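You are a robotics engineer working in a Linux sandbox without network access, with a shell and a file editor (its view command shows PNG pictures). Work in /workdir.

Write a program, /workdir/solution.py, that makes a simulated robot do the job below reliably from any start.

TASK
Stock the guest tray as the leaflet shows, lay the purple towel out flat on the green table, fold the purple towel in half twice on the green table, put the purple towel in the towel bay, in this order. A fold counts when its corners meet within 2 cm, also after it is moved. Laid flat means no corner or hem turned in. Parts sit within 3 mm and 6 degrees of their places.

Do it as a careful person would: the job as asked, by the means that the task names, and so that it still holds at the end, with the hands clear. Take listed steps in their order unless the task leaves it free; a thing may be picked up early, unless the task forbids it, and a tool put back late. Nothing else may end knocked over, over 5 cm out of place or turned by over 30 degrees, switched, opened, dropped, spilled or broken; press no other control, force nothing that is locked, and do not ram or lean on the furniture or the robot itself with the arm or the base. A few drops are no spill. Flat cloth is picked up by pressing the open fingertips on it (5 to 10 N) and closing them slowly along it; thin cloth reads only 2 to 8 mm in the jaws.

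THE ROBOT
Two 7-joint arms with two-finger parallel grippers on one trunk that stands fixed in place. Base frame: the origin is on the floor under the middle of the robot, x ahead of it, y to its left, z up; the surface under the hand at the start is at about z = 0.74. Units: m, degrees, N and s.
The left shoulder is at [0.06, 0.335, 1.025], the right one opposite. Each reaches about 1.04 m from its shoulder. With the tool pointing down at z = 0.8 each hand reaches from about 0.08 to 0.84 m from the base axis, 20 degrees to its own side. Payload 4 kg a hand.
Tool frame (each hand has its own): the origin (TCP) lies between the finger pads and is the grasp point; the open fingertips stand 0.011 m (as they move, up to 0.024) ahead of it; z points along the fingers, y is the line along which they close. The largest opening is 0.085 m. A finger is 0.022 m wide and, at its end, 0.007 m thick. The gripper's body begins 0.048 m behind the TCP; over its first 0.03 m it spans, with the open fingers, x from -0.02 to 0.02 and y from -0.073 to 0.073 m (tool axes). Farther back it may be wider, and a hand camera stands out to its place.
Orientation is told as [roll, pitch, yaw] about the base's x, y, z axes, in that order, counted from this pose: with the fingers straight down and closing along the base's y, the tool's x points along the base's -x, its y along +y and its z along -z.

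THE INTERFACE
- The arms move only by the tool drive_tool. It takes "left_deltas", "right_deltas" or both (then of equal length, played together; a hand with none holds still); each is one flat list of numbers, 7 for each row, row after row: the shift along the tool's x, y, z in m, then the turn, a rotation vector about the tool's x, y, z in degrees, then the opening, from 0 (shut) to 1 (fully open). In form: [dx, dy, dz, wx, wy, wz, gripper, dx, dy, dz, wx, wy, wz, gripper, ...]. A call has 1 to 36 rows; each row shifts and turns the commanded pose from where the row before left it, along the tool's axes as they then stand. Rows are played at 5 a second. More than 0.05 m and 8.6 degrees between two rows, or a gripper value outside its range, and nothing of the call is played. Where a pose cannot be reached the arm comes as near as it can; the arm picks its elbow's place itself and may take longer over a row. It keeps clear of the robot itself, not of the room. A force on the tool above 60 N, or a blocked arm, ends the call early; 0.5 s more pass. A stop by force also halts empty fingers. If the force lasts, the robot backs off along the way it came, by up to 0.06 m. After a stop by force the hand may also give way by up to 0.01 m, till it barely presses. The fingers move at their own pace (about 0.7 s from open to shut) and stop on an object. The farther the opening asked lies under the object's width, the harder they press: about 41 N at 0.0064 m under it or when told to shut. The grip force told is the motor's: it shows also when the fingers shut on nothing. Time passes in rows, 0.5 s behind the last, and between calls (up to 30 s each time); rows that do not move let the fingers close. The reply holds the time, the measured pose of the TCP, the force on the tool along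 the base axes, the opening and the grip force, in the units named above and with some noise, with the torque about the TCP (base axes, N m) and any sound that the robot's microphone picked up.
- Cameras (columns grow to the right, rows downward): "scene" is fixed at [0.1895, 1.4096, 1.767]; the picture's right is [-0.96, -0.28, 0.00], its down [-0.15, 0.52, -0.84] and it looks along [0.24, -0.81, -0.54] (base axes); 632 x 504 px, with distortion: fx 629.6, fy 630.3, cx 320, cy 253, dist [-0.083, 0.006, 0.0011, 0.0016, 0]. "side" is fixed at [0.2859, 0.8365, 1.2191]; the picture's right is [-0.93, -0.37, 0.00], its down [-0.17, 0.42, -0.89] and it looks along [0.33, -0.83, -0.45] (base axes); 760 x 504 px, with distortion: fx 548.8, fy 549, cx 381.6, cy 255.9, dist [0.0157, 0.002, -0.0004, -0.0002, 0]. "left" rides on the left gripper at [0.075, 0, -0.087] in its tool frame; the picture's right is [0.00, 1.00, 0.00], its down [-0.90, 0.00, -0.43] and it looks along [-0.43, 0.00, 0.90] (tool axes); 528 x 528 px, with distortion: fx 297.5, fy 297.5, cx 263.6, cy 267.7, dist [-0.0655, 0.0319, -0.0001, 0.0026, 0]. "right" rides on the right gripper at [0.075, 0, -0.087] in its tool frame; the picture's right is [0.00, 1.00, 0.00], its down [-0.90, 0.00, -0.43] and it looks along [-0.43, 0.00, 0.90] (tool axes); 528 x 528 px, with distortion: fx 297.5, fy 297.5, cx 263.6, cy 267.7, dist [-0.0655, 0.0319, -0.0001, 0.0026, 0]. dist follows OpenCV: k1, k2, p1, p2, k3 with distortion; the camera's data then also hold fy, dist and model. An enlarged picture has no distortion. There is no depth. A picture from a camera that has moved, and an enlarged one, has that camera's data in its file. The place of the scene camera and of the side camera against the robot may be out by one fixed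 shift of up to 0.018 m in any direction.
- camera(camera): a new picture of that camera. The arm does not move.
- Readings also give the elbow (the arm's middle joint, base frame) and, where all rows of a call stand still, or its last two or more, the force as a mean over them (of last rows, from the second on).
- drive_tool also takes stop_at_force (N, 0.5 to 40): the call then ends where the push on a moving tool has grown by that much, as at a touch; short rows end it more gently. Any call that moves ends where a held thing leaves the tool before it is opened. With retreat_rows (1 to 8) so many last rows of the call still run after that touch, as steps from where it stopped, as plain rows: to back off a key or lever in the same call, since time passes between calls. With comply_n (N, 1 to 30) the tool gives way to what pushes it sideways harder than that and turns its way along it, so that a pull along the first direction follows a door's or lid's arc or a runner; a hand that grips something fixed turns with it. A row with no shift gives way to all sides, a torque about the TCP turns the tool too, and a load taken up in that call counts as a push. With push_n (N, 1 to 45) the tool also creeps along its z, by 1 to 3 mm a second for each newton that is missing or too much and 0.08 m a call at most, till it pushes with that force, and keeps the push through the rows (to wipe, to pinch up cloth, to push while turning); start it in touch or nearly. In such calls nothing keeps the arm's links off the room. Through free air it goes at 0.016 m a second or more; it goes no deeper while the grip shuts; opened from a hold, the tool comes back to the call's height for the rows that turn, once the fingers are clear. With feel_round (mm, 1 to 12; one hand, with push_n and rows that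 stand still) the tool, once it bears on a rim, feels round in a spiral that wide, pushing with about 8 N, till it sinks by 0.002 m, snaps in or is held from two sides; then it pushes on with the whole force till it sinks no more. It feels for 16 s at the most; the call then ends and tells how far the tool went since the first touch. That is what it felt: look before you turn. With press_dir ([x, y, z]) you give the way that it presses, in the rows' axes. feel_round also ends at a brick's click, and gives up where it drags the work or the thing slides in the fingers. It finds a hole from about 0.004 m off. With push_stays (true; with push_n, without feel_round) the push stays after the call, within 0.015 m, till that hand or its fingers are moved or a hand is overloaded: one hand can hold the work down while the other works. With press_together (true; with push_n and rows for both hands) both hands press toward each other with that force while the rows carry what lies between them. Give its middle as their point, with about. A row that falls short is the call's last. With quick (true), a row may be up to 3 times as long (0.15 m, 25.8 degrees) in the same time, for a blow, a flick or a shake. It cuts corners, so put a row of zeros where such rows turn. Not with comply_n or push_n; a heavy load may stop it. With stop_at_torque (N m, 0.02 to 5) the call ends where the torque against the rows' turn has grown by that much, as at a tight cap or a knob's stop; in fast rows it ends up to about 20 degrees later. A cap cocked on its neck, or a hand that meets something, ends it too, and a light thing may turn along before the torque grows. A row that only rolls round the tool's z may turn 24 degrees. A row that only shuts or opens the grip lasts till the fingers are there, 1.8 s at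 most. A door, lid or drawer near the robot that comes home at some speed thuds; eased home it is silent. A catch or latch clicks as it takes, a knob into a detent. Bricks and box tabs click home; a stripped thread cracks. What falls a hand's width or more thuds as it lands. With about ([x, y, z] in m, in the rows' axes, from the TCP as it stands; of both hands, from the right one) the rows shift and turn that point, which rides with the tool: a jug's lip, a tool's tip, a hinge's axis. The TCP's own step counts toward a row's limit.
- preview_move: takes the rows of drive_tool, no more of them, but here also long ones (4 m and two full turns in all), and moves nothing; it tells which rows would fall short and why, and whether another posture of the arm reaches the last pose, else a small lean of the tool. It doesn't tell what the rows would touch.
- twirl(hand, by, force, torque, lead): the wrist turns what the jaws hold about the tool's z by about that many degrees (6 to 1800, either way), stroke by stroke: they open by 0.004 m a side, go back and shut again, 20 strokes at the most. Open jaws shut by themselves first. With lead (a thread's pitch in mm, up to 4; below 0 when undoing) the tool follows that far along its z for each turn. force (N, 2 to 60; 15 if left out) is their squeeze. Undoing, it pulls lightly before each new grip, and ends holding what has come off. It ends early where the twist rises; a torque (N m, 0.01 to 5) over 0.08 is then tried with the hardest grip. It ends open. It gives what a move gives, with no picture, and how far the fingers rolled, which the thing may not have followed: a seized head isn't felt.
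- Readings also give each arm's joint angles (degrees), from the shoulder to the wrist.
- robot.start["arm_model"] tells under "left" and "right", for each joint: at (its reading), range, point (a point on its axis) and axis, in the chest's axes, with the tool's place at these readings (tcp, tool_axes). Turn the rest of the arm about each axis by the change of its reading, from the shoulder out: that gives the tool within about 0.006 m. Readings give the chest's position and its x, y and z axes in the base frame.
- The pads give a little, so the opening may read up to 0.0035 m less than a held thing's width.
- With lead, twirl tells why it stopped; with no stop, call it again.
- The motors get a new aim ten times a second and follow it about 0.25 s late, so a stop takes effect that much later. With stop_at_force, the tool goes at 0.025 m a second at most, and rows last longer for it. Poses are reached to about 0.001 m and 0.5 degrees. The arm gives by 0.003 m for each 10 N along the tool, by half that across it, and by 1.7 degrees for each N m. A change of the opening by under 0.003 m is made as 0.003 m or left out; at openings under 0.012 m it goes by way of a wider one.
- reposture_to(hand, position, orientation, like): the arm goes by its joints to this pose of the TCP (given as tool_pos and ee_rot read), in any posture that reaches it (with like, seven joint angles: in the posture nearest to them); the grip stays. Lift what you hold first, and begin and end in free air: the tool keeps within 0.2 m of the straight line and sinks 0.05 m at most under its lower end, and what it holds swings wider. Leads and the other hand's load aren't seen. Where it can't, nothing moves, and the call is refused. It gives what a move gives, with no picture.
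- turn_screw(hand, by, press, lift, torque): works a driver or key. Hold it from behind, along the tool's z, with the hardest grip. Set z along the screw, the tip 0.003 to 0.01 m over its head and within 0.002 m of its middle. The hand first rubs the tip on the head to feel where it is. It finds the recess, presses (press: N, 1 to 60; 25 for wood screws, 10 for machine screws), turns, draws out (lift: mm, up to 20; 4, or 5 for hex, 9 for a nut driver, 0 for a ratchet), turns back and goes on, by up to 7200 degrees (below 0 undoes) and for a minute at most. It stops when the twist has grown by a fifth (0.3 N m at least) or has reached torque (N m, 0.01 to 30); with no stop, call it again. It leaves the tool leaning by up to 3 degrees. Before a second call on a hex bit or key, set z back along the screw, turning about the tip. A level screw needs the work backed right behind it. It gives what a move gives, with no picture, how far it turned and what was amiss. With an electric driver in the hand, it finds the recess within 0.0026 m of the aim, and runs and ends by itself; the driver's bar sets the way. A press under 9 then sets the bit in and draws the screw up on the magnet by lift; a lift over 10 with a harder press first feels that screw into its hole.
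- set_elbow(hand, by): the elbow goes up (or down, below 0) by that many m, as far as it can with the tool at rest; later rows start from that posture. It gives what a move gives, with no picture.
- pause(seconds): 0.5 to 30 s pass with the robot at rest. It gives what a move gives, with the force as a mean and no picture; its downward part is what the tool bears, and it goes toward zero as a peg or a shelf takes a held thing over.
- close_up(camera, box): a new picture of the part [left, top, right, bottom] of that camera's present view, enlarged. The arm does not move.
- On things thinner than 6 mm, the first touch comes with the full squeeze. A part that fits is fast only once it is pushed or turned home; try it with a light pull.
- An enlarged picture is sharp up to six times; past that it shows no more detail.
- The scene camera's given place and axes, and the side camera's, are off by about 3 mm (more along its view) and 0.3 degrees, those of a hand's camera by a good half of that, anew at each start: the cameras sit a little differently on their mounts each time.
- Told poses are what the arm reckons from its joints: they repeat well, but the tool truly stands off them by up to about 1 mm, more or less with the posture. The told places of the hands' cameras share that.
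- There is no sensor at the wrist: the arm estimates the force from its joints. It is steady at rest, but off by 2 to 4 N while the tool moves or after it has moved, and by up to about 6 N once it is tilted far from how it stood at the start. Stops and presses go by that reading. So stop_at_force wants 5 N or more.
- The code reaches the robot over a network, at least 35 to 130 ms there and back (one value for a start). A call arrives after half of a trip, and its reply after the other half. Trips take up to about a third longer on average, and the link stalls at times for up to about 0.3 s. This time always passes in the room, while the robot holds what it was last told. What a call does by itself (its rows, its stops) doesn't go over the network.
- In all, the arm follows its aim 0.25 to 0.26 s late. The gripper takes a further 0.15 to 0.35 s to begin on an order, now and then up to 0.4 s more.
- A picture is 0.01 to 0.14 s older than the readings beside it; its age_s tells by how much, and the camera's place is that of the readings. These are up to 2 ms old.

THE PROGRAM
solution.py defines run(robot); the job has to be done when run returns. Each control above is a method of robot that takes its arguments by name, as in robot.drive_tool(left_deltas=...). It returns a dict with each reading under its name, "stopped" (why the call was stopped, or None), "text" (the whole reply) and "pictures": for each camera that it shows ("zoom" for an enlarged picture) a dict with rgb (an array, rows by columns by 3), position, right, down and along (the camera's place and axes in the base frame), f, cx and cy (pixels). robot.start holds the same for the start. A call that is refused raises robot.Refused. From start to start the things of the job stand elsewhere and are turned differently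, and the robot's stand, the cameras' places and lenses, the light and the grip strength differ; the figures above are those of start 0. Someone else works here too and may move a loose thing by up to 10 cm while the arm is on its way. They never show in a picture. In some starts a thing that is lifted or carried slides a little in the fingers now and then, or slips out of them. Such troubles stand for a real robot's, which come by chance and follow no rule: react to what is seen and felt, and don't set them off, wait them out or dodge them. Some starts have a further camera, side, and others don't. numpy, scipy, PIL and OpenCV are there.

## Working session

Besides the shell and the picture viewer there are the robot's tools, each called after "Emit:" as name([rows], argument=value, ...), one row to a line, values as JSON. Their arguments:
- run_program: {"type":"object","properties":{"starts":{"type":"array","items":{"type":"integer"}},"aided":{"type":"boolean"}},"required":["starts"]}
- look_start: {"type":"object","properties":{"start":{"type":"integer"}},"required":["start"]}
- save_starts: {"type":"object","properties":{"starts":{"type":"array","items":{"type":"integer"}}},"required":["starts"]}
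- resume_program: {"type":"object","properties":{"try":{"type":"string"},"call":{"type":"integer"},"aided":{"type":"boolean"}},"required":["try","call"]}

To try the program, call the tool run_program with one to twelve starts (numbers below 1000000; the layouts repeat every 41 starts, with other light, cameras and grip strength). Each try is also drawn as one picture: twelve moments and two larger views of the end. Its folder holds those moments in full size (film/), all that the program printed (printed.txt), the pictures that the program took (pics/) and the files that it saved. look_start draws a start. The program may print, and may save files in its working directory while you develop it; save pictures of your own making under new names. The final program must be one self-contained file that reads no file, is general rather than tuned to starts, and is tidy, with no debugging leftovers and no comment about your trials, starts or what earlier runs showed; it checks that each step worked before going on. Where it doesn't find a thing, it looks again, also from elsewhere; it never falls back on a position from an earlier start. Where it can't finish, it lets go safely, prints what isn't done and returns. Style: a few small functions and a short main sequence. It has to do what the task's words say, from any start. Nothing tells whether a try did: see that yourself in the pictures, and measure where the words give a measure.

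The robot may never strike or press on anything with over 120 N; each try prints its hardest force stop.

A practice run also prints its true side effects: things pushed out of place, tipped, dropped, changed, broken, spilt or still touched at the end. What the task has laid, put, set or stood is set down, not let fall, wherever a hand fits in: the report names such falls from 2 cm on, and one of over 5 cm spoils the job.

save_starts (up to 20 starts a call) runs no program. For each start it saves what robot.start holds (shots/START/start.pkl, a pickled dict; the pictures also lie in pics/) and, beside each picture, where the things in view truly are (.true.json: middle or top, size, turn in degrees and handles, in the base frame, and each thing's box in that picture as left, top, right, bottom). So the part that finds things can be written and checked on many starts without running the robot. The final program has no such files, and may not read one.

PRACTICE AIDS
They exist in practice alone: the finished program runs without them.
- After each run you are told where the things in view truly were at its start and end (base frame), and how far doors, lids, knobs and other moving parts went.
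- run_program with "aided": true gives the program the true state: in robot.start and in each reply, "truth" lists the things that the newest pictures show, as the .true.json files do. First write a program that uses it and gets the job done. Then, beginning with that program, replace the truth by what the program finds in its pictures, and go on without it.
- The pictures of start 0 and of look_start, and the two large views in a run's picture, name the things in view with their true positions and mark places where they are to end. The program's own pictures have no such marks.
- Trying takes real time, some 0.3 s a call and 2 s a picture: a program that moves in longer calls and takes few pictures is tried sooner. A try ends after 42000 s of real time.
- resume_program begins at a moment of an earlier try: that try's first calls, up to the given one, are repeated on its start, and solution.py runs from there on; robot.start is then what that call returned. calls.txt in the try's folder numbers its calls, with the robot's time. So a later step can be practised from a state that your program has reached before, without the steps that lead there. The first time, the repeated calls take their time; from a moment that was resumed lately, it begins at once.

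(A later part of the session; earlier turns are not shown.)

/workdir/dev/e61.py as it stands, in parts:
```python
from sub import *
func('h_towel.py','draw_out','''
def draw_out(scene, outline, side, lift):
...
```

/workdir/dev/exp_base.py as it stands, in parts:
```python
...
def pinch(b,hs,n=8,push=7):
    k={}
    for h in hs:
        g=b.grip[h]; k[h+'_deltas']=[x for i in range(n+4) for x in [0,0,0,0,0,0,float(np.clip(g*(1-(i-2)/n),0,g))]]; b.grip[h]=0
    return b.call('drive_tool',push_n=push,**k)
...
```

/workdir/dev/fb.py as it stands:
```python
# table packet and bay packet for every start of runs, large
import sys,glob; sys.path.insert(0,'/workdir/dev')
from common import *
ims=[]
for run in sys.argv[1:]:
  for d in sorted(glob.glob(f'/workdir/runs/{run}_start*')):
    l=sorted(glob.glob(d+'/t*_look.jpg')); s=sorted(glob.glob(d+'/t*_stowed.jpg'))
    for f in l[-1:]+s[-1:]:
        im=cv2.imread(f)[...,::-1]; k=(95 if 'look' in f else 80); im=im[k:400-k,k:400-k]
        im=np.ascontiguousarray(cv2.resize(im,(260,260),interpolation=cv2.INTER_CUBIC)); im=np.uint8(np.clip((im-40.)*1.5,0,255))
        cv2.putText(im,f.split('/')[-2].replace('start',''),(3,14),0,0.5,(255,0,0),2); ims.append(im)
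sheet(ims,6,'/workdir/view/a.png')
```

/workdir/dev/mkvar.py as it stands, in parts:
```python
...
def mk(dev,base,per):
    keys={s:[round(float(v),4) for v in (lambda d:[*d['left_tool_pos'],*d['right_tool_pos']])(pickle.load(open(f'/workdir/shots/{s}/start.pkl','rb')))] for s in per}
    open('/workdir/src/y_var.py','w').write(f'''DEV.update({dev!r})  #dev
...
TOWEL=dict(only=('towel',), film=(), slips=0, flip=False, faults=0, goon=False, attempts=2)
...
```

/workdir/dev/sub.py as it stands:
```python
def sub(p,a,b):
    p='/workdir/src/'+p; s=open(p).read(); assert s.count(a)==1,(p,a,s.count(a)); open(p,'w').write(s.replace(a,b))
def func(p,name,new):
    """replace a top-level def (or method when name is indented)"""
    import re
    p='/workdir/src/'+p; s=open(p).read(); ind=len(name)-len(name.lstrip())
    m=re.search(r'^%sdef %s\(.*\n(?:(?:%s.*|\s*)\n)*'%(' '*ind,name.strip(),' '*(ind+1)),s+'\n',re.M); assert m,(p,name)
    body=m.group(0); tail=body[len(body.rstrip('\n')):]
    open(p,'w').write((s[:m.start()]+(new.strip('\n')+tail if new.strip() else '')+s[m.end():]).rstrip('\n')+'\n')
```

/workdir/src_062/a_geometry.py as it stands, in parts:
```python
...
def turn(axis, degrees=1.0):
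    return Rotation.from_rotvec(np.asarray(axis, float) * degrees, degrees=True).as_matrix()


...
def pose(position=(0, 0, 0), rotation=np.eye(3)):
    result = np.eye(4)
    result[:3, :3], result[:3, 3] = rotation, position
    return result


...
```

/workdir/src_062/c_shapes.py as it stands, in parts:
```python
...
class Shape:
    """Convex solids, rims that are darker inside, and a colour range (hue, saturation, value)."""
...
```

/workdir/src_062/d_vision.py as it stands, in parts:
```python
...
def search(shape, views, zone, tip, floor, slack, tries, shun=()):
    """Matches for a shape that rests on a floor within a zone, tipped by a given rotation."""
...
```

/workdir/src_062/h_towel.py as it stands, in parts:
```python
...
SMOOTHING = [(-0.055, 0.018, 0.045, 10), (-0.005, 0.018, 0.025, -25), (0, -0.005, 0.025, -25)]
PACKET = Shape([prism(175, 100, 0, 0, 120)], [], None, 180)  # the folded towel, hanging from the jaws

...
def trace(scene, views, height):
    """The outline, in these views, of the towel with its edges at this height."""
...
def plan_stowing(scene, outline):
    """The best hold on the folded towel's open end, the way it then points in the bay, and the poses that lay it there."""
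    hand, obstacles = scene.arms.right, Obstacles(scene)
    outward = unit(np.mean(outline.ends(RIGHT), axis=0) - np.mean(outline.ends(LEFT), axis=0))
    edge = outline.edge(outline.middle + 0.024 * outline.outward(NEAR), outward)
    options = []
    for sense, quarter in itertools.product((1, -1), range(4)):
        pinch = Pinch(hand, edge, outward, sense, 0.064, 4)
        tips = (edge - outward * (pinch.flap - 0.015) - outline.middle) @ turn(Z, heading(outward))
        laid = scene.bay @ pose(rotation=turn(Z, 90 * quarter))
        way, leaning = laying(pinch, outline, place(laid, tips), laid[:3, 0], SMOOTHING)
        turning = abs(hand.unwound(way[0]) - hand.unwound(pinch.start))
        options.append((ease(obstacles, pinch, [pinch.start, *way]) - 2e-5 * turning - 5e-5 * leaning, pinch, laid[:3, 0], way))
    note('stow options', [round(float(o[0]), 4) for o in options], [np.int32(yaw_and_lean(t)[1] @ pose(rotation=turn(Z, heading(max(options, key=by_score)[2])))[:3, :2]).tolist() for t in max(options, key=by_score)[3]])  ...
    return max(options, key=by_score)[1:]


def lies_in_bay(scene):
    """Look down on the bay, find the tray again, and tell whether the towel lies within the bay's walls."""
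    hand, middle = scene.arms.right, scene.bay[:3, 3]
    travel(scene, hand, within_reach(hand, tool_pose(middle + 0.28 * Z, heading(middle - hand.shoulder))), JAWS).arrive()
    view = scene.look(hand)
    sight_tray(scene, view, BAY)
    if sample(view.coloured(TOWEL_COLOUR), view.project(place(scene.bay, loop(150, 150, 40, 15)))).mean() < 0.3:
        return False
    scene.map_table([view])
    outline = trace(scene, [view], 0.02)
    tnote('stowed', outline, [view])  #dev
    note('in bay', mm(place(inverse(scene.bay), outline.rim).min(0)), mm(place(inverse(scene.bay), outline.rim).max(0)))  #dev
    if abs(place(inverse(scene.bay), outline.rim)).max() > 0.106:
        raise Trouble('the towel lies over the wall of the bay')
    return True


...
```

Emit:
run_program(starts=[11,3,15,10,35,40,6], aided=true)

```text
start 11: the program ran to its end; ended at 160 s after 73 calls; force stops 0; side effects: none; picture: runs/063_start11/film.png
truly, at the start (base frame, m): guest tray middle [0.508, -0.523, 0.753], turned -51.0 degrees; green rinsing cup middle [0.511, 0.314, 0.784], turned -91.0 degrees; green cup lid middle [0.421, 0.315, 0.761], turned -91.0 degrees; shampoo bottle middle [0.283, 0.321, 0.755], turned -89.0 degrees; body wash bottle middle [0.519, 0.199, 0.79], turned -91.0 degrees; white soap dish middle [0.327, 0.177, 0.756], turned -108.0 degrees; yellow soap bar middle [0.44, 0.215, 0.759], turned -91.0 degrees; toothbrush box middle [0.596, 0.333, 0.827], turned -91.0 degrees; toothbrush box middle [0.595, 0.273, 0.827], turned -91.0 degrees; purple towel middle [0.489, -0.127, 0.754], its own corners [[0.636, -0.029, 0.743], [0.401, 0.061, 0.744], [0.355, -0.228, 0.743], [0.541, -0.312, 0.758]], 63% lying open; green table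 top [0.67, -0.1, 0.74], turned -90.0 degrees; towel bay top [0.453, -0.567, 0.745], turned -51.0 degrees; grey parts board middle [0.475, 0.259, 0.753], turned -91.0 degrees; leaflet middle [0.841, -0.031, 0.873], turned -98.0 degrees
truly, at the end (base frame, m): guest tray middle [0.508, -0.523, 0.753], turned -51.0 degrees; green rinsing cup middle [0.511, 0.314, 0.784], turned -91.0 degrees; green cup lid middle [0.421, 0.315, 0.761], turned -91.0 degrees; shampoo bottle middle [0.283, 0.321, 0.755], turned -89.0 degrees; body wash bottle middle [0.519, 0.199, 0.79], turned -91.0 degrees; white soap dish middle [0.327, 0.177, 0.756], turned -108.0 degrees; yellow soap bar middle [0.44, 0.215, 0.759], turned -91.0 degrees; toothbrush box middle [0.596, 0.333, 0.827], turned -91.0 degrees; toothbrush box middle [0.595, 0.273, 0.827], turned -91.0 degrees; purple towel middle [0.44, -0.57, 0.757], its own corners [[0.33, -0.559, 0.758], [0.334, -0.55, 0.767], [0.337, -0.551, 0.748], [0.333, -0.554, 0.753]], 27% lying open; green table top [0.67, -0.1, 0.74], turned -90.0 degrees; towel bay top [0.453, -0.567, 0.745], turned -51.0 degrees; grey parts board middle [0.475, 0.259, 0.753], turned -91.0 degrees

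start 3: the program ran to its end; ended at 156 s after 73 calls; force stops 0; side effects: none; picture: runs/063_start3/film.png
truly, at the start (base frame, m): guest tray middle [0.574, -0.545, 0.753], turned -109.0 degrees; green rinsing cup middle [0.505, 0.255, 0.784], turned -90.0 degrees; green cup lid middle [0.304, 0.27, 0.758], turned 15.0 degrees; shampoo bottle middle [0.585, 0.14, 0.79], turned -90.0 degrees; body wash bottle middle [0.515, 0.14, 0.79], turned -90.0 degrees; white soap dish middle [0.3, 0.095, 0.754], turned 1.0 degrees; yellow soap bar middle [0.435, 0.155, 0.759], turned -90.0 degrees; toothbrush box middle [0.59, 0.275, 0.827], turned -90.0 degrees; toothbrush box middle [0.59, 0.215, 0.827], turned -90.0 degrees; purple towel middle [0.488, -0.156, 0.754], its own corners [[0.626, -0.046, 0.743], [0.385, 0.024, 0.744], [0.362, -0.267, 0.743], [0.555, -0.336, 0.758]], 62% lying open; green table top [0.67, -0.15, 0.74], turned -90.0 degrees; towel bay top [0.507, -0.522, 0.745], turned -109.0 degrees; grey parts board middle [0.47, 0.2, 0.753], turned -90.0 degrees; leaflet middle [0.837, -0.137, 0.873], turned -91.0 degrees
truly, at the end (base frame, m): guest tray middle [0.574, -0.545, 0.753], turned -109.0 degrees; green rinsing cup middle [0.505, 0.255, 0.784], turned -90.0 degrees; green cup lid middle [0.304, 0.27, 0.758], turned 15.0 degrees; shampoo bottle middle [0.585, 0.14, 0.79], turned -90.0 degrees; body wash bottle middle [0.515, 0.14, 0.79], turned -90.0 degrees; white soap dish middle [0.3, 0.095, 0.754], turned 1.0 degrees; yellow soap bar middle [0.435, 0.155, 0.759], turned -90.0 degrees; toothbrush box middle [0.59, 0.275, 0.827], turned -90.0 degrees; toothbrush box middle [0.59, 0.215, 0.827], turned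 -90.0 degrees; purple towel middle [0.501, -0.538, 0.759], its own corners [[0.4, -0.581, 0.756], [0.404, -0.564, 0.767], [0.404, -0.579, 0.748], [0.399, -0.571, 0.754]], 26% lying open; green table top [0.67, -0.15, 0.74], turned -90.0 degrees; towel bay top [0.507, -0.522, 0.745], turned -109.0 degrees; grey parts board middle [0.47, 0.2, 0.753], turned -90.0 degrees

start 15: the program ran to its end; ended at 202 s after 88 calls; force stops 0; side effects: none; picture: runs/063_start15/film.png
truly, at the start (base frame, m): guest tray middle [0.744, -0.578, 0.753], turned 39.0 degrees; green rinsing cup middle [0.608, 0.287, 0.784], turned -90.0 degrees; green cup lid middle [0.518, 0.288, 0.761], turned -90.0 degrees; shampoo bottle middle [0.687, 0.171, 0.79], turned -90.0 degrees; body wash bottle middle [0.617, 0.172, 0.79], turned -90.0 degrees; white soap dish middle [0.407, 0.177, 0.754], turned 158.0 degrees; yellow soap bar middle [0.432, 0.306, 0.759], turned -104.0 degrees; toothbrush box middle [0.693, 0.306, 0.827], turned -90.0 degrees; toothbrush box middle [0.692, 0.246, 0.827], turned -90.0 degrees; purple towel middle [0.582, -0.121, 0.754], its own corners [[0.709, 0.002, 0.743], [0.462, 0.048, 0.744], [0.468, -0.244, 0.743], [0.666, -0.294, 0.758]], 62% lying open; green table top [0.77, -0.1, 0.74], turned -90.0 degrees; towel bay top [0.788, -0.633, 0.745], turned 39.0 degrees
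truly, at the end (base frame, m): guest tray middle [0.744, -0.578, 0.753], turned 39.0 degrees; green rinsing cup middle [0.608, 0.287, 0.784], turned -90.0 degrees; green cup lid middle [0.518, 0.288, 0.761], turned -90.0 degrees; shampoo bottle middle [0.687, 0.171, 0.79], turned -90.0 degrees; body wash bottle middle [0.617, 0.172, 0.79], turned -90.0 degrees; white soap dish middle [0.407, 0.177, 0.754], turned 158.0 degrees; yellow soap bar middle [0.432, 0.306, 0.759], turned -104.0 degrees; toothbrush box middle [0.693, 0.306, 0.827], turned -90.0 degrees; toothbrush box middle [0.692, 0.246, 0.827], turned -90.0 degrees; purple towel middle [0.801, -0.651, 0.76], its own corners [[0.776, -0.755, 0.759], [0.767, -0.752, 0.764], [0.777, -0.753, 0.748], [0.778, -0.754, 0.754]], 26% lying open; green table top [0.77, -0.1, 0.74], turned -90.0 degrees; towel bay top [0.788, -0.633, 0.745], turned 39.0 degrees; grey parts board middle [0.572, 0.232, 0.753], turned -90.0 degrees
Trouble: the towel lies over the wall of the bay
Trouble: the towel lies over the wall of the bay
Stopped (too many attempts). Not done: put the towel in the bay

start 10: the program ran to its end; ended at 165 s after 82 calls; force stops 0; side effects: none; picture: runs/063_start10/film.png
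truly, at the start (base frame, m): guest tray middle [0.731, -0.587, 0.753], turned 29.0 degrees; green rinsing cup middle [0.409, 0.241, 0.784], turned 68.0 degrees; green cup lid middle [0.501, 0.226, 0.761], turned -89.0 degrees; shampoo bottle middle [0.674, 0.116, 0.79], turned -89.0 degrees; body wash bottle middle [0.604, 0.114, 0.79], turned -89.0 degrees; white soap dish middle [0.42, 0.127, 0.756], turned -46.0 degrees; yellow soap bar middle [0.524, 0.127, 0.759], turned -89.0 degrees; toothbrush box middle [0.675, 0.251, 0.827], turned -89.0 degrees; toothbrush box middle [0.677, 0.191, 0.827], turned -89.0 degrees; purple towel middle [0.646, -0.116, 0.754], its own corners [[0.778, 0.001, 0.743], [0.534, 0.058, 0.744], [0.526, -0.233, 0.743], [0.722, -0.293, 0.758]], 63% lying open; green table top [0.77, -0.15, 0.74], turned -90.0 degrees; towel bay top [0.765, -0.649, 0.745], turned 29.0 degrees; grey parts board middle [0.557, 0.173, 0.753], turned -89.0 degrees
truly, at the end (base frame, m): guest tray middle [0.731, -0.587, 0.753], turned 29.0 degrees; green rinsing cup middle [0.409, 0.241, 0.784], turned 68.0 degrees; green cup lid middle [0.501, 0.226, 0.761], turned -89.0 degrees; shampoo bottle middle [0.674, 0.116, 0.79], turned -89.0 degrees; body wash bottle middle [0.604, 0.114, 0.79], turned -89.0 degrees; white soap dish middle [0.42, 0.127, 0.756], turned -46.0 degrees; yellow soap bar middle [0.524, 0.127, 0.759], turned -89.0 degrees; toothbrush box middle [0.675, 0.251, 0.827], turned -89.0 degrees; toothbrush box middle [0.677, 0.191, 0.827], turned -89.0 degrees; purple towel middle [0.773, -0.67, 0.761], its own corners [[0.732, -0.773, 0.761], [0.733, -0.766, 0.771], [0.74, -0.769, 0.748], [0.741, -0.771, 0.761]], 26% lying open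; green table top [0.77, -0.15, 0.74], turned -90.0 degrees; towel bay top [0.765, -0.649, 0.745], turned 29.0 degrees; grey parts board middle [0.557, 0.173, 0.753], turned -89.0 degrees
Trouble: the towel lies over the wall of the bay
Trouble: the towel lies over the wall of the bay
Stopped (too many attempts). Not done: put the towel in the bay

start 35: the program ran to its end; ended at 184 s after 88 calls; force stops 0; side effects: none; picture: runs/063_start35/film.png
truly, at the start (base frame, m): guest tray middle [0.745, -0.462, 0.753], turned 106.0 degrees; green rinsing cup middle [0.412, 0.356, 0.784], turned -70.0 degrees; green cup lid middle [0.499, 0.355, 0.761], turned -87.0 degrees; shampoo bottle middle [0.675, 0.248, 0.79], turned -87.0 degrees; body wash bottle middle [0.605, 0.245, 0.79], turned -87.0 degrees; white soap dish middle [0.434, 0.249, 0.756], turned 37.0 degrees; yellow soap bar middle [0.524, 0.256, 0.759], turned -87.0 degrees; toothbrush box middle [0.673, 0.383, 0.827], turned -87.0 degrees; toothbrush box middle [0.676, 0.323, 0.827], turned -87.0 degrees; purple towel middle [0.568, -0.036, 0.754], its own corners [[0.662, 0.114, 0.743], [0.411, 0.1, 0.744], [0.486, -0.182, 0.743], [0.69, -0.184, 0.758]], 63% lying open; green table top [0.77, -0.05, 0.74], turned -90.0 degrees; towel bay top [0.812, -0.442, 0.745], turned 106.0 degrees; grey parts board middle [0.557, 0.303, 0.753], turned -87.0 degrees
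truly, at the end (base frame, m): guest tray middle [0.745, -0.462, 0.753], turned 106.0 degrees; green rinsing cup middle [0.412, 0.356, 0.784], turned -70.0 degrees; green cup lid middle [0.499, 0.355, 0.761], turned -87.0 degrees; shampoo bottle middle [0.675, 0.248, 0.79], turned -87.0 degrees; body wash bottle middle [0.605, 0.245, 0.79], turned -87.0 degrees; white soap dish middle [0.434, 0.249, 0.756], turned 37.0 degrees; yellow soap bar middle [0.524, 0.256, 0.759], turned -87.0 degrees; toothbrush box middle [0.673, 0.383, 0.827], turned -87.0 degrees; toothbrush box middle [0.676, 0.323, 0.827], turned -87.0 degrees; purple towel middle [0.813, -0.463, 0.76], its own corners [[0.754, -0.556, 0.753], [0.759, -0.553, 0.762], [0.75, -0.545, 0.748], [0.75, -0.542, 0.753]], 26% lying open; green table top [0.77, -0.05, 0.74], turned -90.0 degrees; towel bay top [0.812, -0.442, 0.745], turned 106.0 degrees; grey parts board middle [0.557, 0.303, 0.753], turned -87.0 degrees
truly, parts that move: brown carton back bottom flap turns from 90 (shut) to 0 (open) degrees: 0 at the start, 0 to 0 on the way, 0 at the end; brown carton right bottom flap turns from 90 (shut) to 0 (open) degrees: -0 at the start, -0 to -0 on the way, -0 at the end; brown carton front bottom flap turns from 90 (shut) to 0 (open) degrees: 0 at the start, 0 to 0 on the way, 0 at the end; brown carton left bottom flap turns from 90 (shut) to 0 (open) degrees: 0 at the start, 0 to 0 on the way, 0 at the end
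Trouble: the towel lies over the wall of the bay
Trouble: the towel lies over the wall of the bay
Stopped (too many attempts). Not done: put the towel in the bay

start 40: the program ran to its end; ended at 165 s after 82 calls; force stops 0; side effects: none; picture: runs/063_start40/film.png
truly, at the start (base frame, m): guest tray middle [0.732, -0.438, 0.753], turned 105.0 degrees; green rinsing cup middle [0.605, 0.321, 0.784], turned -92.0 degrees; green cup lid middle [0.429, 0.354, 0.761], turned -147.0 degrees; shampoo bottle middle [0.682, 0.204, 0.79], turned -92.0 degrees; body wash bottle middle [0.612, 0.206, 0.79], turned -92.0 degrees; white soap dish middle [0.413, 0.214, 0.755], turned -24.0 degrees; yellow soap bar middle [0.532, 0.223, 0.759], turned -92.0 degrees; toothbrush box middle [0.691, 0.338, 0.827], turned -92.0 degrees; toothbrush box middle [0.689, 0.278, 0.827], turned -92.0 degrees; purple towel middle [0.633, -0.009, 0.754], its own corners [[0.771, 0.102, 0.743], [0.523, 0.167, 0.75], [0.508, -0.121, 0.743], [0.7, -0.189, 0.758]], 62% lying open; green table top [0.77, -0.05, 0.74], turned -90.0 degrees; towel bay top [0.8, -0.42, 0.745], turned 105.0 degrees; grey parts board middle [0.568, 0.267, 0.753], turned -92.0 degrees
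truly, at the end (base frame, m): guest tray middle [0.732, -0.438, 0.753], turned 105.0 degrees; green rinsing cup middle [0.605, 0.321, 0.784], turned -92.0 degrees; green cup lid middle [0.429, 0.354, 0.761], turned -147.0 degrees; shampoo bottle middle [0.682, 0.204, 0.79], turned -92.0 degrees; body wash bottle middle [0.612, 0.206, 0.79], turned -92.0 degrees; white soap dish middle [0.413, 0.214, 0.755], turned -24.0 degrees; yellow soap bar middle [0.532, 0.223, 0.759], turned -92.0 degrees; toothbrush box middle [0.691, 0.338, 0.827], turned -92.0 degrees; toothbrush box middle [0.689, 0.278, 0.827], turned -92.0 degrees; purple towel middle [0.803, -0.441, 0.76], its own corners [[0.738, -0.53, 0.757], [0.736, -0.527, 0.764], [0.734, -0.518, 0.748], [0.744, -0.526, 0.752]], 26% lying open; green table top [0.77, -0.05, 0.74], turned -90.0 degrees; towel bay top [0.8, -0.42, 0.745], turned 105.0 degrees; grey parts board middle [0.568, 0.267, 0.753], turned -92.0 degrees
Trouble: the towel lies over the wall of the bay
Trouble: the towel lies over the wall of the bay
Stopped (too many attempts). Not done: put the towel in the bay

start 6: the program ran to its end; ended at 156 s after 73 calls; force stops 0; side effects: none; picture: runs/063_start6/film.png
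truly, at the start (base frame, m): guest tray middle [0.564, -0.446, 0.753], turned -89.0 degrees; green rinsing cup middle [0.519, 0.276, 0.784], turned -92.0 degrees; green cup lid middle [0.429, 0.279, 0.761], turned -92.0 degrees; shampoo bottle middle [0.595, 0.158, 0.79], turned -92.0 degrees; body wash bottle middle [0.525, 0.161, 0.79], turned -92.0 degrees; white soap dish middle [0.325, 0.218, 0.755], turned 37.0 degrees; yellow soap bar middle [0.445, 0.179, 0.759], turned -92.0 degrees; toothbrush box middle [0.605, 0.293, 0.827], turned -92.0 degrees; toothbrush box middle [0.603, 0.233, 0.827], turned -92.0 degrees; purple towel middle [0.503, -0.072, 0.754], its own corners [[0.658, 0.013, 0.743], [0.428, 0.121, 0.746], [0.36, -0.159, 0.743], [0.538, -0.26, 0.758]], 63% lying open; green table top [0.67, -0.1, 0.74], turned -90.0 degrees; towel bay top [0.494, -0.447, 0.745], turned -89.0 degrees; grey parts board middle [0.482, 0.222, 0.753], turned -92.0 degrees; leaflet middle [0.818, -0.088, 0.873], turned -87.0 degrees
truly, at the end (base frame, m): guest tray middle [0.564, -0.446, 0.753], turned -89.0 degrees; green rinsing cup middle [0.519, 0.276, 0.784], turned -92.0 degrees; green cup lid middle [0.429, 0.279, 0.761], turned -92.0 degrees; shampoo bottle middle [0.595, 0.158, 0.79], turned -92.0 degrees; body wash bottle middle [0.525, 0.161, 0.79], turned -92.0 degrees; white soap dish middle [0.325, 0.218, 0.755], turned 37.0 degrees; yellow soap bar middle [0.445, 0.179, 0.759], turned -92.0 degrees; toothbrush box middle [0.605, 0.293, 0.827], turned -92.0 degrees; toothbrush box middle [0.603, 0.233, 0.827], turned -92.0 degrees; purple towel middle [0.491, -0.462, 0.758], its own corners [[0.409, -0.539, 0.758], [0.416, -0.534, 0.769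], [0.416, -0.533, 0.748], [0.412, -0.54, 0.752]], 26% lying open; green table top [0.67, -0.1, 0.74], turned -90.0 degrees; towel bay top [0.494, -0.447, 0.745], turned -89.0 degrees; grey parts board middle [0.482, 0.222, 0.753], turned -92.0 degrees
truly, parts that move: brown carton front bottom flap turns from 90 (shut) to 0 (open) degrees: 0 at the start, 0 to 0 on the way, 0 at the end; brown carton back bottom flap turns from 90 (shut) to 0 (open) degrees: 0 at the start, 0 to 0 on the way, 0 at the end; brown carton left bottom flap turns from 90 (shut) to 0 (open) degrees: 0 at the start, 0 to 0 on the way, 0 at the end
```

```bash
cd /workdir && python3 dev/tx.py 063; for s in 11 3 15 10 35 40 6; do echo $s; grep -h "in bay\|stow options\|\] bay" runs/063_start$s/log.txt | cut -c1-220; done; python3 dev/fb.py 063
```

```text
063_10  d1 T2 r1  AB,DC   3, 14  -2,  0 | aim  -6, 15 | ABD   6, 14  -2, 11   0,  2 zB 25 [13 15] | bay   9,  0   5, -6   0,  2 zB 26 [ 9  9] 
063_11  d2 T0 l1  AB,DC -16,  0  -2, -4 | aim   1,  7 | ABD  -6, 13   2,  0   1, -4 zB 23 [18 18] | bay  -2, 10   3,  2   0,  5 zB 22 [ 9 10] 
063_15  d2 T2 r1  AB,DC  -2, 14  -2, -5 | aim  -2, 11 | ABD  -1,  8   3,  3   0, -5 zB 21 [13 13] | bay   2,  1   7, -7   0,  1 zB 19 [10 11] 
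063_3   d2 T0 l1  AB,DC  -1,  6   6, -6 | aim   2,  7 | ABD   6,  8   4, -3   8, -7 zB 22 [15 15] | bay   3,  3   5,-14   7, -6 zB 22 [17 17] 
063_35  d2 T2 r1  AB,DC   2,  9  -4,  2 | aim  -4, 12 | ABD   1, 18  -7, 16  -1,  4 zB 20 [17 18] | bay  -1, 12  -6, 10  -1, -3 zB 17 [14 14] 
063_40  d1 T2 r1  AB,DC  -2, 12  -7,  1 | aim  -2, 12 | ABD  -2, 19  -6, 20  -5,  1 zB 18 [20 20] | bay  -1, 13   0,  9  -8, 10 zB 19 [12 12] 
063_6   d2 T0 l1  AB,DC   4,  9   3, -3 | aim  -1,  8 | ABD   8,  6   2, -2   6, -2 zB 24 [10 10] | bay   7,  6   0,  1   4,  7 zB 24 [ 8  9] 
11
[61 125 502] stow options [-0.9911, -0.9902, -0.992, -0.9967, -0.9883, -0.9912, -0.9876, -0.9858] [[0, 9], [0, 9], [0, 9], [0, -24], [0, -24]]
[70 152 642] bay [ 451.8 -565.8  745. ] yaw -50.9 tilt 0.0 outward [-0.78 -0.63  0.  ]
[72 158 647] in bay [-89, -97, -5] [79, 74, -5]
3
[61 122 516] stow options [-0.9904, -0.9896, -0.9899, -0.9917, -0.9851, -0.9877, -0.994, -0.9869] [[0, 9], [0, 9], [0, 9], [0, -24], [0, -24]]
[70 148 647] bay [ 506.5 -522.6  745. ] yaw -109.1 tilt 0.0 outward [-0.33 -0.94  0.  ]
[72 154 654] in bay [-71, -86, -5] [101, 88, -5]
15
[61 142 512] stow options [-1.0261, -1.019, -1.0229, -1.0095, -0.0214, -0.0128, -0.0155, 0.0035] [[0, -4], [0, -4], [0, -9], [0, -24], [0, -24]]
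[70 170 656] bay [ 787.2 -633.5  745. ] yaw 38.6 tilt 0.0 outward [ 0.62 -0.78  0.  ]
[72 175 662] in bay [-91, -123, -5] [98, 70, -5]
[86 198 691] in bay [-91, -122, -5] [98, 69, -5]
10
[55 108 412] stow options [-0.0081, -0.0143, -0.0148, 0.0011, -0.0086, -0.0126, -0.0066, 0.0045] [[0, -4], [0, 0], [0, -9], [0, -24], [0, -24]]
[64 135 561] bay [ 762.4 -649.1  745. ] yaw 28.5 tilt 0.0 outward [ 0.48 -0.88  0.  ]
[66 140 567] in bay [-89, -116, -5] [86, 62, -5]
[80 162 596] in bay [-89, -116, -5] [86, 63, -5]
35
[61 126 511] stow options [-1.0272, -1.012, -1.0235, -1.0004, -0.0287, -0.0033, 0.0042, 0.003] [[11, 9], [5, 4], [11, 9], [0, -24], [0, -24]]
[70 152 650] bay [ 810.  -443.6  745. ] yaw 106.5 tilt 0.0 outward [ 0.28 -0.96  0.  ]
[72 158 656] in bay [-110, -88, -5] [66, 91, -5]
[86 181 686] in bay [-109, -88, -5] [66, 91, -5]
40
[55 104 407] stow options [-1.0249, -1.0099, -1.0238, -1.0058, -0.026, -0.0025, 0.0057, 0.0041] [[5, 4], [5, 9], [5, 4], [0, -24], [0, -24]]
[64 131 572] bay [ 799.7 -419.7  745. ] yaw 104.6 tilt 0.0 outward [ 0.25 -0.97  0.  ]
[66 137 579] in bay [-110, -89, -5] [68, 91, -5]
[80 161 611] in bay [-111, -90, -5] [69, 91, -5]
6
[61 122 531] stow options [-0.9889, -0.9918, -0.9909, -0.9927, -0.9849, -0.9894, -0.9953, -0.9865] [[0, 9], [0, 9], [0, 9], [0, -24], [0, -24]]
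[70 148 663] bay [ 491.7 -447.3  745. ] yaw -89.2 tilt 0.0 outward [ 0.01 -1.    0.  ]
[72 153 668] in bay [-69, -87, -5] [98, 88, -5]
```

View /workdir/view/a.png

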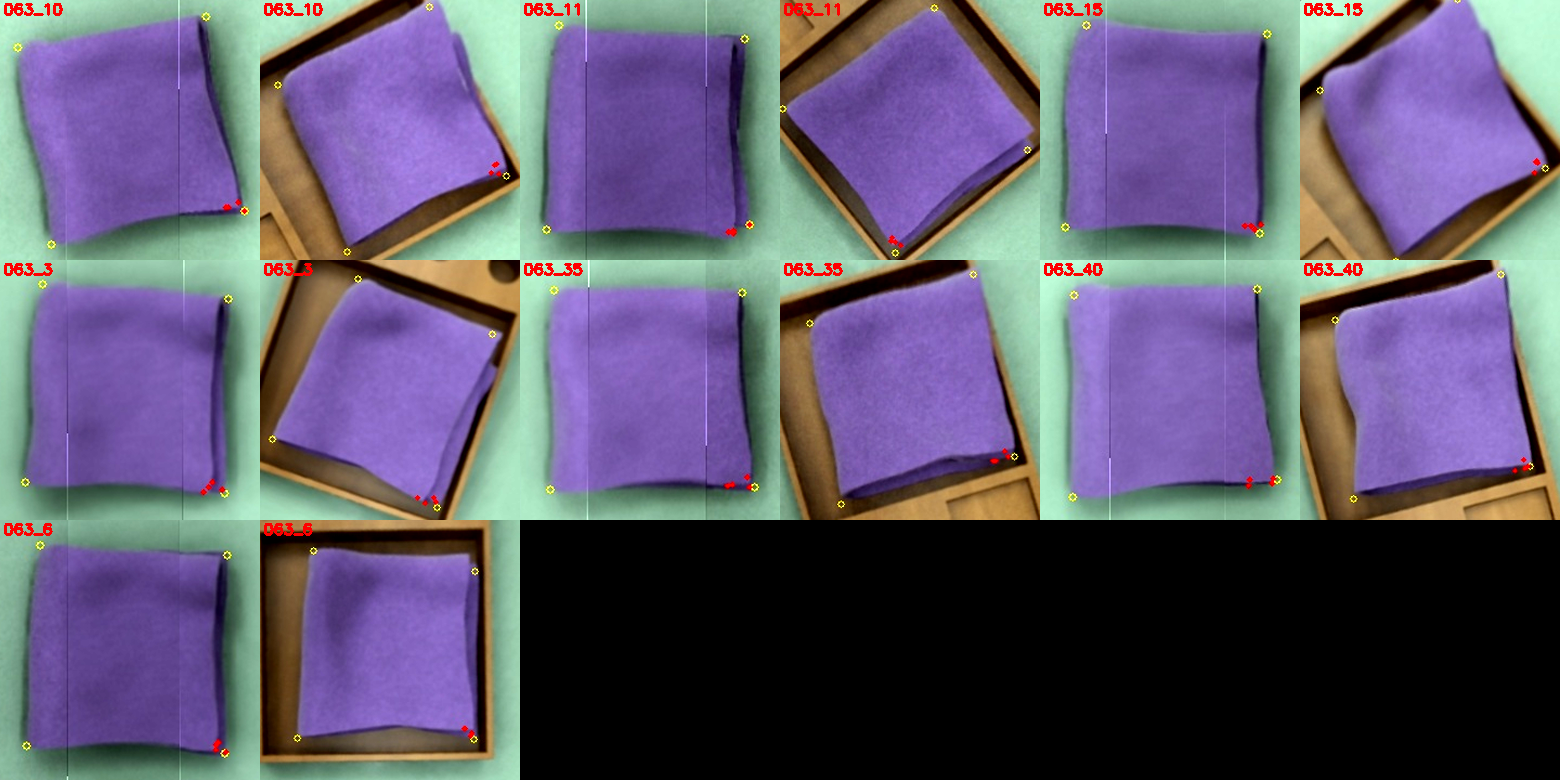

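```bash
cd /workdir && cat > dev/ext.py <<'E'
# extents of the stowed packet in the bay: outward frame (x outward, y = left of outward), outline and true corners
import sys,re,glob,numpy as np
for run in sys.argv[1:]:
  for d in sorted(glob.glob(f'/workdir/runs/{run}_start*')):
    T=open(d+'/log.txt').read()
    m=re.findall(r'bay \[(.*?)\] yaw (\S+) tilt \S+ outward \[(.*)\]',T); b=re.findall(r'in bay (\[.*?\]) (\[.*?\])',T)
    if not m or not b: continue
    c=np.array(m[-1][0].split(),float)[:2]; yaw=np.radians(float(m[-1][1])); o=np.array(m[-1][2].split(),float)[:2]; A=np.array([o,[-o[1],o[0]]]).T
    R=np.array([[np.cos(yaw),-np.sin(yaw)],[np.sin(yaw),np.cos(yaw)]]); e=np.array([eval(x)[:2] for x in b[0]])@R.T@A
    L=T.split('\n'); i=[k for k,l in enumerate(L) if 'TOWEL stowed' in l][0]
    q=(np.array(eval(re.search(r'stowed (\[\[.*?\]\])',L[i]).group(1)))-c)@A
    q=np.array([q[np.argmax(q@v)] for v in ((1,-1),(1,1),(-1,1),(-1,-1))])
    t=re.search(r'true (\[\[.*\]\])',L[i+1]); t=np.int32(np.round((np.array(eval(t.group(1)))[:,:2]-c)@A)).tolist() if t else ''
    print(d.split('/')[-1].ljust(13),'r%4d'%np.linalg.norm(c-(60,-335)),'out %4d spine %4d sides %4d %4d'%(e[:,0].max(),e[:,0].min(),e[:,1].min(),e[:,1].max()),np.int32(q).tolist(),t)
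E
python3 dev/ext.py 063 056 055 054
```

```text
063_start10   r 769 out  116 spine  -61 sides  -89   86 [[98, -91], [114, 80], [-46, 84], [-63, -82]] [[94, -86], [89, -82], [95, -77], [97, -77]]
063_start11   r 454 out   97 spine  -74 sides  -88   78 [[93, -90], [95, 64], [-61, 79], [-76, -88]] [[91, -82], [82, -87], [80, -84], [85, -84]]
063_start15   r 786 out  122 spine  -69 sides  -90   97 [[90, -93], [122, 79], [-24, 101], [-71, -74]] [[88, -84], [80, -89], [87, -82], [88, -82]]
063_start3    r 484 out  100 spine  -70 sides  -85   88 [[92, -86], [86, 81], [-45, 88], [-71, -76]] [[90, -81], [73, -83], [87, -78], [81, -85]]
063_start35   r 757 out  109 spine  -65 sides  -91   88 [[97, -86], [108, 85], [-49, 84], [-67, -83]] [[92, -85], [91, -80], [81, -86], [78, -85]]
063_start40   r 744 out  109 spine  -67 sides  -91   89 [[94, -88], [111, 90], [-47, 88], [-72, -76]] [[92, -87], [88, -89], [79, -88], [89, -81]]
063_start6    r 446 out   97 spine  -68 sides  -87   88 [[94, -86], [96, 68], [-52, 87], [-69, -84]] [[91, -84], [86, -77], [85, -77], [92, -81]]
056_start335  r 541 out   87 spine  -79 sides  -98   79 [[89, -80], [77, 72], [-80, 66], [-74, -101]] [[88, -80], [82, -78], [81, -78], [87, -71]]
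056_start339  r 456 out   97 spine  -74 sides  -90   86 [[94, -79], [97, 50], [-62, 86], [-75, -82]] [[69, -89], [66, -79], [93, -81], [59, -87]]
056_start343  r 784 out   88 spine  -81 sides  -84   81 [[82, -86], [89, 82], [-70, 77], [-82, -83]] [[82, -83], [64, -82], [83, -72], [77, -83]]
056_start352  r 541 out   91 spine  -74 sides  -87   85 [[84, -89], [91, 62], [-64, 77], [-72, -82]] [[81, -83], [77, -77], [79, -82], [70, -87]]
056_start358  r 561 out   92 spine  -72 sides  -87   80 [[93, -86], [87, 77], [-59, 82], [-73, -89]] [[91, -83], [86, -76], [83, -75], [94, -77]]
056_start362  r 659 out   88 spine  -85 sides  -88   88 [[72, -89], [88, 71], [-70, 89], [-86, -77]] [[70, -87], [68, -79], [69, -84], [72, -80]]
056_start364  r 623 out   98 spine  -77 sides  -87   83 [[80, -86], [86, 76], [-62, 82], [-78, -86]] [[78, -86], [74, -84], [75, -85], [81, -86]]
055_start1    r 665 out   99 spine  -85 sides  -97   93 [[78, -100], [95, 70], [-56, 96], [-86, -75]] [[77, -91], [69, -96], [66, -91], [68, -86]]
055_start16   r 568 out   84 spine  -82 sides  -91   88 [[77, -91], [85, 73], [-64, 89], [-84, -83]] [[76, -89], [70, -84], [68, -82], [76, -84]]
055_start17   r 513 out   86 spine  -78 sides  -86   88 [[78, -85], [87, 74], [-64, 87], [-80, -84]] [[76, -86], [72, -82], [78, -80], [66, -84]]
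055_start18   r 589 out   80 spine  -86 sides  -93   85 [[80, -83], [67, 82], [-77, 74], [-86, -93]] [[78, -82], [76, -79], [71, -83], [79, -83]]
055_start19   r 408 out   97 spine  -83 sides  -81   92 [[84, -84], [88, 82], [-58, 92], [-85, -76]] [[83, -79], [76, -80], [71, -80], [81, -77]]
055_start6    r 446 out   96 spine  -85 sides  -97   89 [[73, -98], [95, 56], [-55, 83], [-87, -77]] [[70, -94], [67, -87], [65, -91], [74, -90]]
055_start9    r 609 out   86 spine  -77 sides  -94   77 [[82, -90], [87, 73], [-65, 74], [-77, -96]] [[79, -89], [76, -85], [81, -81], [83, -80]]
054_start0    r 574 out  100 spine  -86 sides  -84   88 [[74, -76], [61, 82], [-60, 89], [-89, -75]] [[66, -82], [59, -78], [75, -80], [74, -80]]
054_start14   r 609 out   82 spine  -84 sides  -90   87 [[82, -70], [61, 86], [-79, 79], [-82, -94]] [[78, -62], [73, -64], [74, -71], [82, -60]]
054_start2    r 419 out   92 spine  -79 sides  -87   88 [[79, -78], [62, 87], [-77, 82], [-74, -87]] [[80, -72], [70, -73], [84, -72], [79, -75]]
054_start21   r 567 out   99 spine  -77 sides  -83   85 [[91, -68], [65, 84], [-71, 80], [-73, -84]] [[77, -76], [75, -70], [86, -66], [92, -67]]
054_start32   r 479 out   86 spine  -89 sides  -79   95 [[77, -68], [67, 93], [-75, 92], [-90, -79]] [[75, -65], [71, -66], [66, -71], [78, -63]]
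054_start38   r 354 out  101 spine  -86 sides  -76  101 [[76, -73], [69, 89], [-59, 100], [-88, -69]] [[72, -73], [68, -68], [69, -76], [81, -74]]
054_start5    r 645 out   98 spine  -85 sides  -79   94 [[78, -81], [72, 79], [-69, 95], [-85, -72]] [[75, -78], [72, -72], [73, -73], [80, -76]]
```

```bash
cd /workdir/dev && python3 - <<'E'
from sub import *
sub('h_towel.py','(pinch.flap - 0.015)','(pinch.flap - 0.005)')
sub('h_towel.py','''        laid = scene.bay @ pose(rotation=turn(Z, 90 * quarter))
''','''        laid = scene.bay @ pose(rotation=turn(Z, 90 * quarter + SWERVE))
''')
sub('h_towel.py','''PACKET = Shape(''','''SWERVE = 3  # how far the folded towel turns to the right when it is drawn by a hold beside its middle
PACKET = Shape(''')
sub('h_towel.py','outline = trace(scene, [view], 0.02)','outline = trace(scene, [view], 0.03)')
from mkvar import *; mk(dict(TOWEL, attempts=2), {}, {})
E
```

```text
2135 solution.py
```

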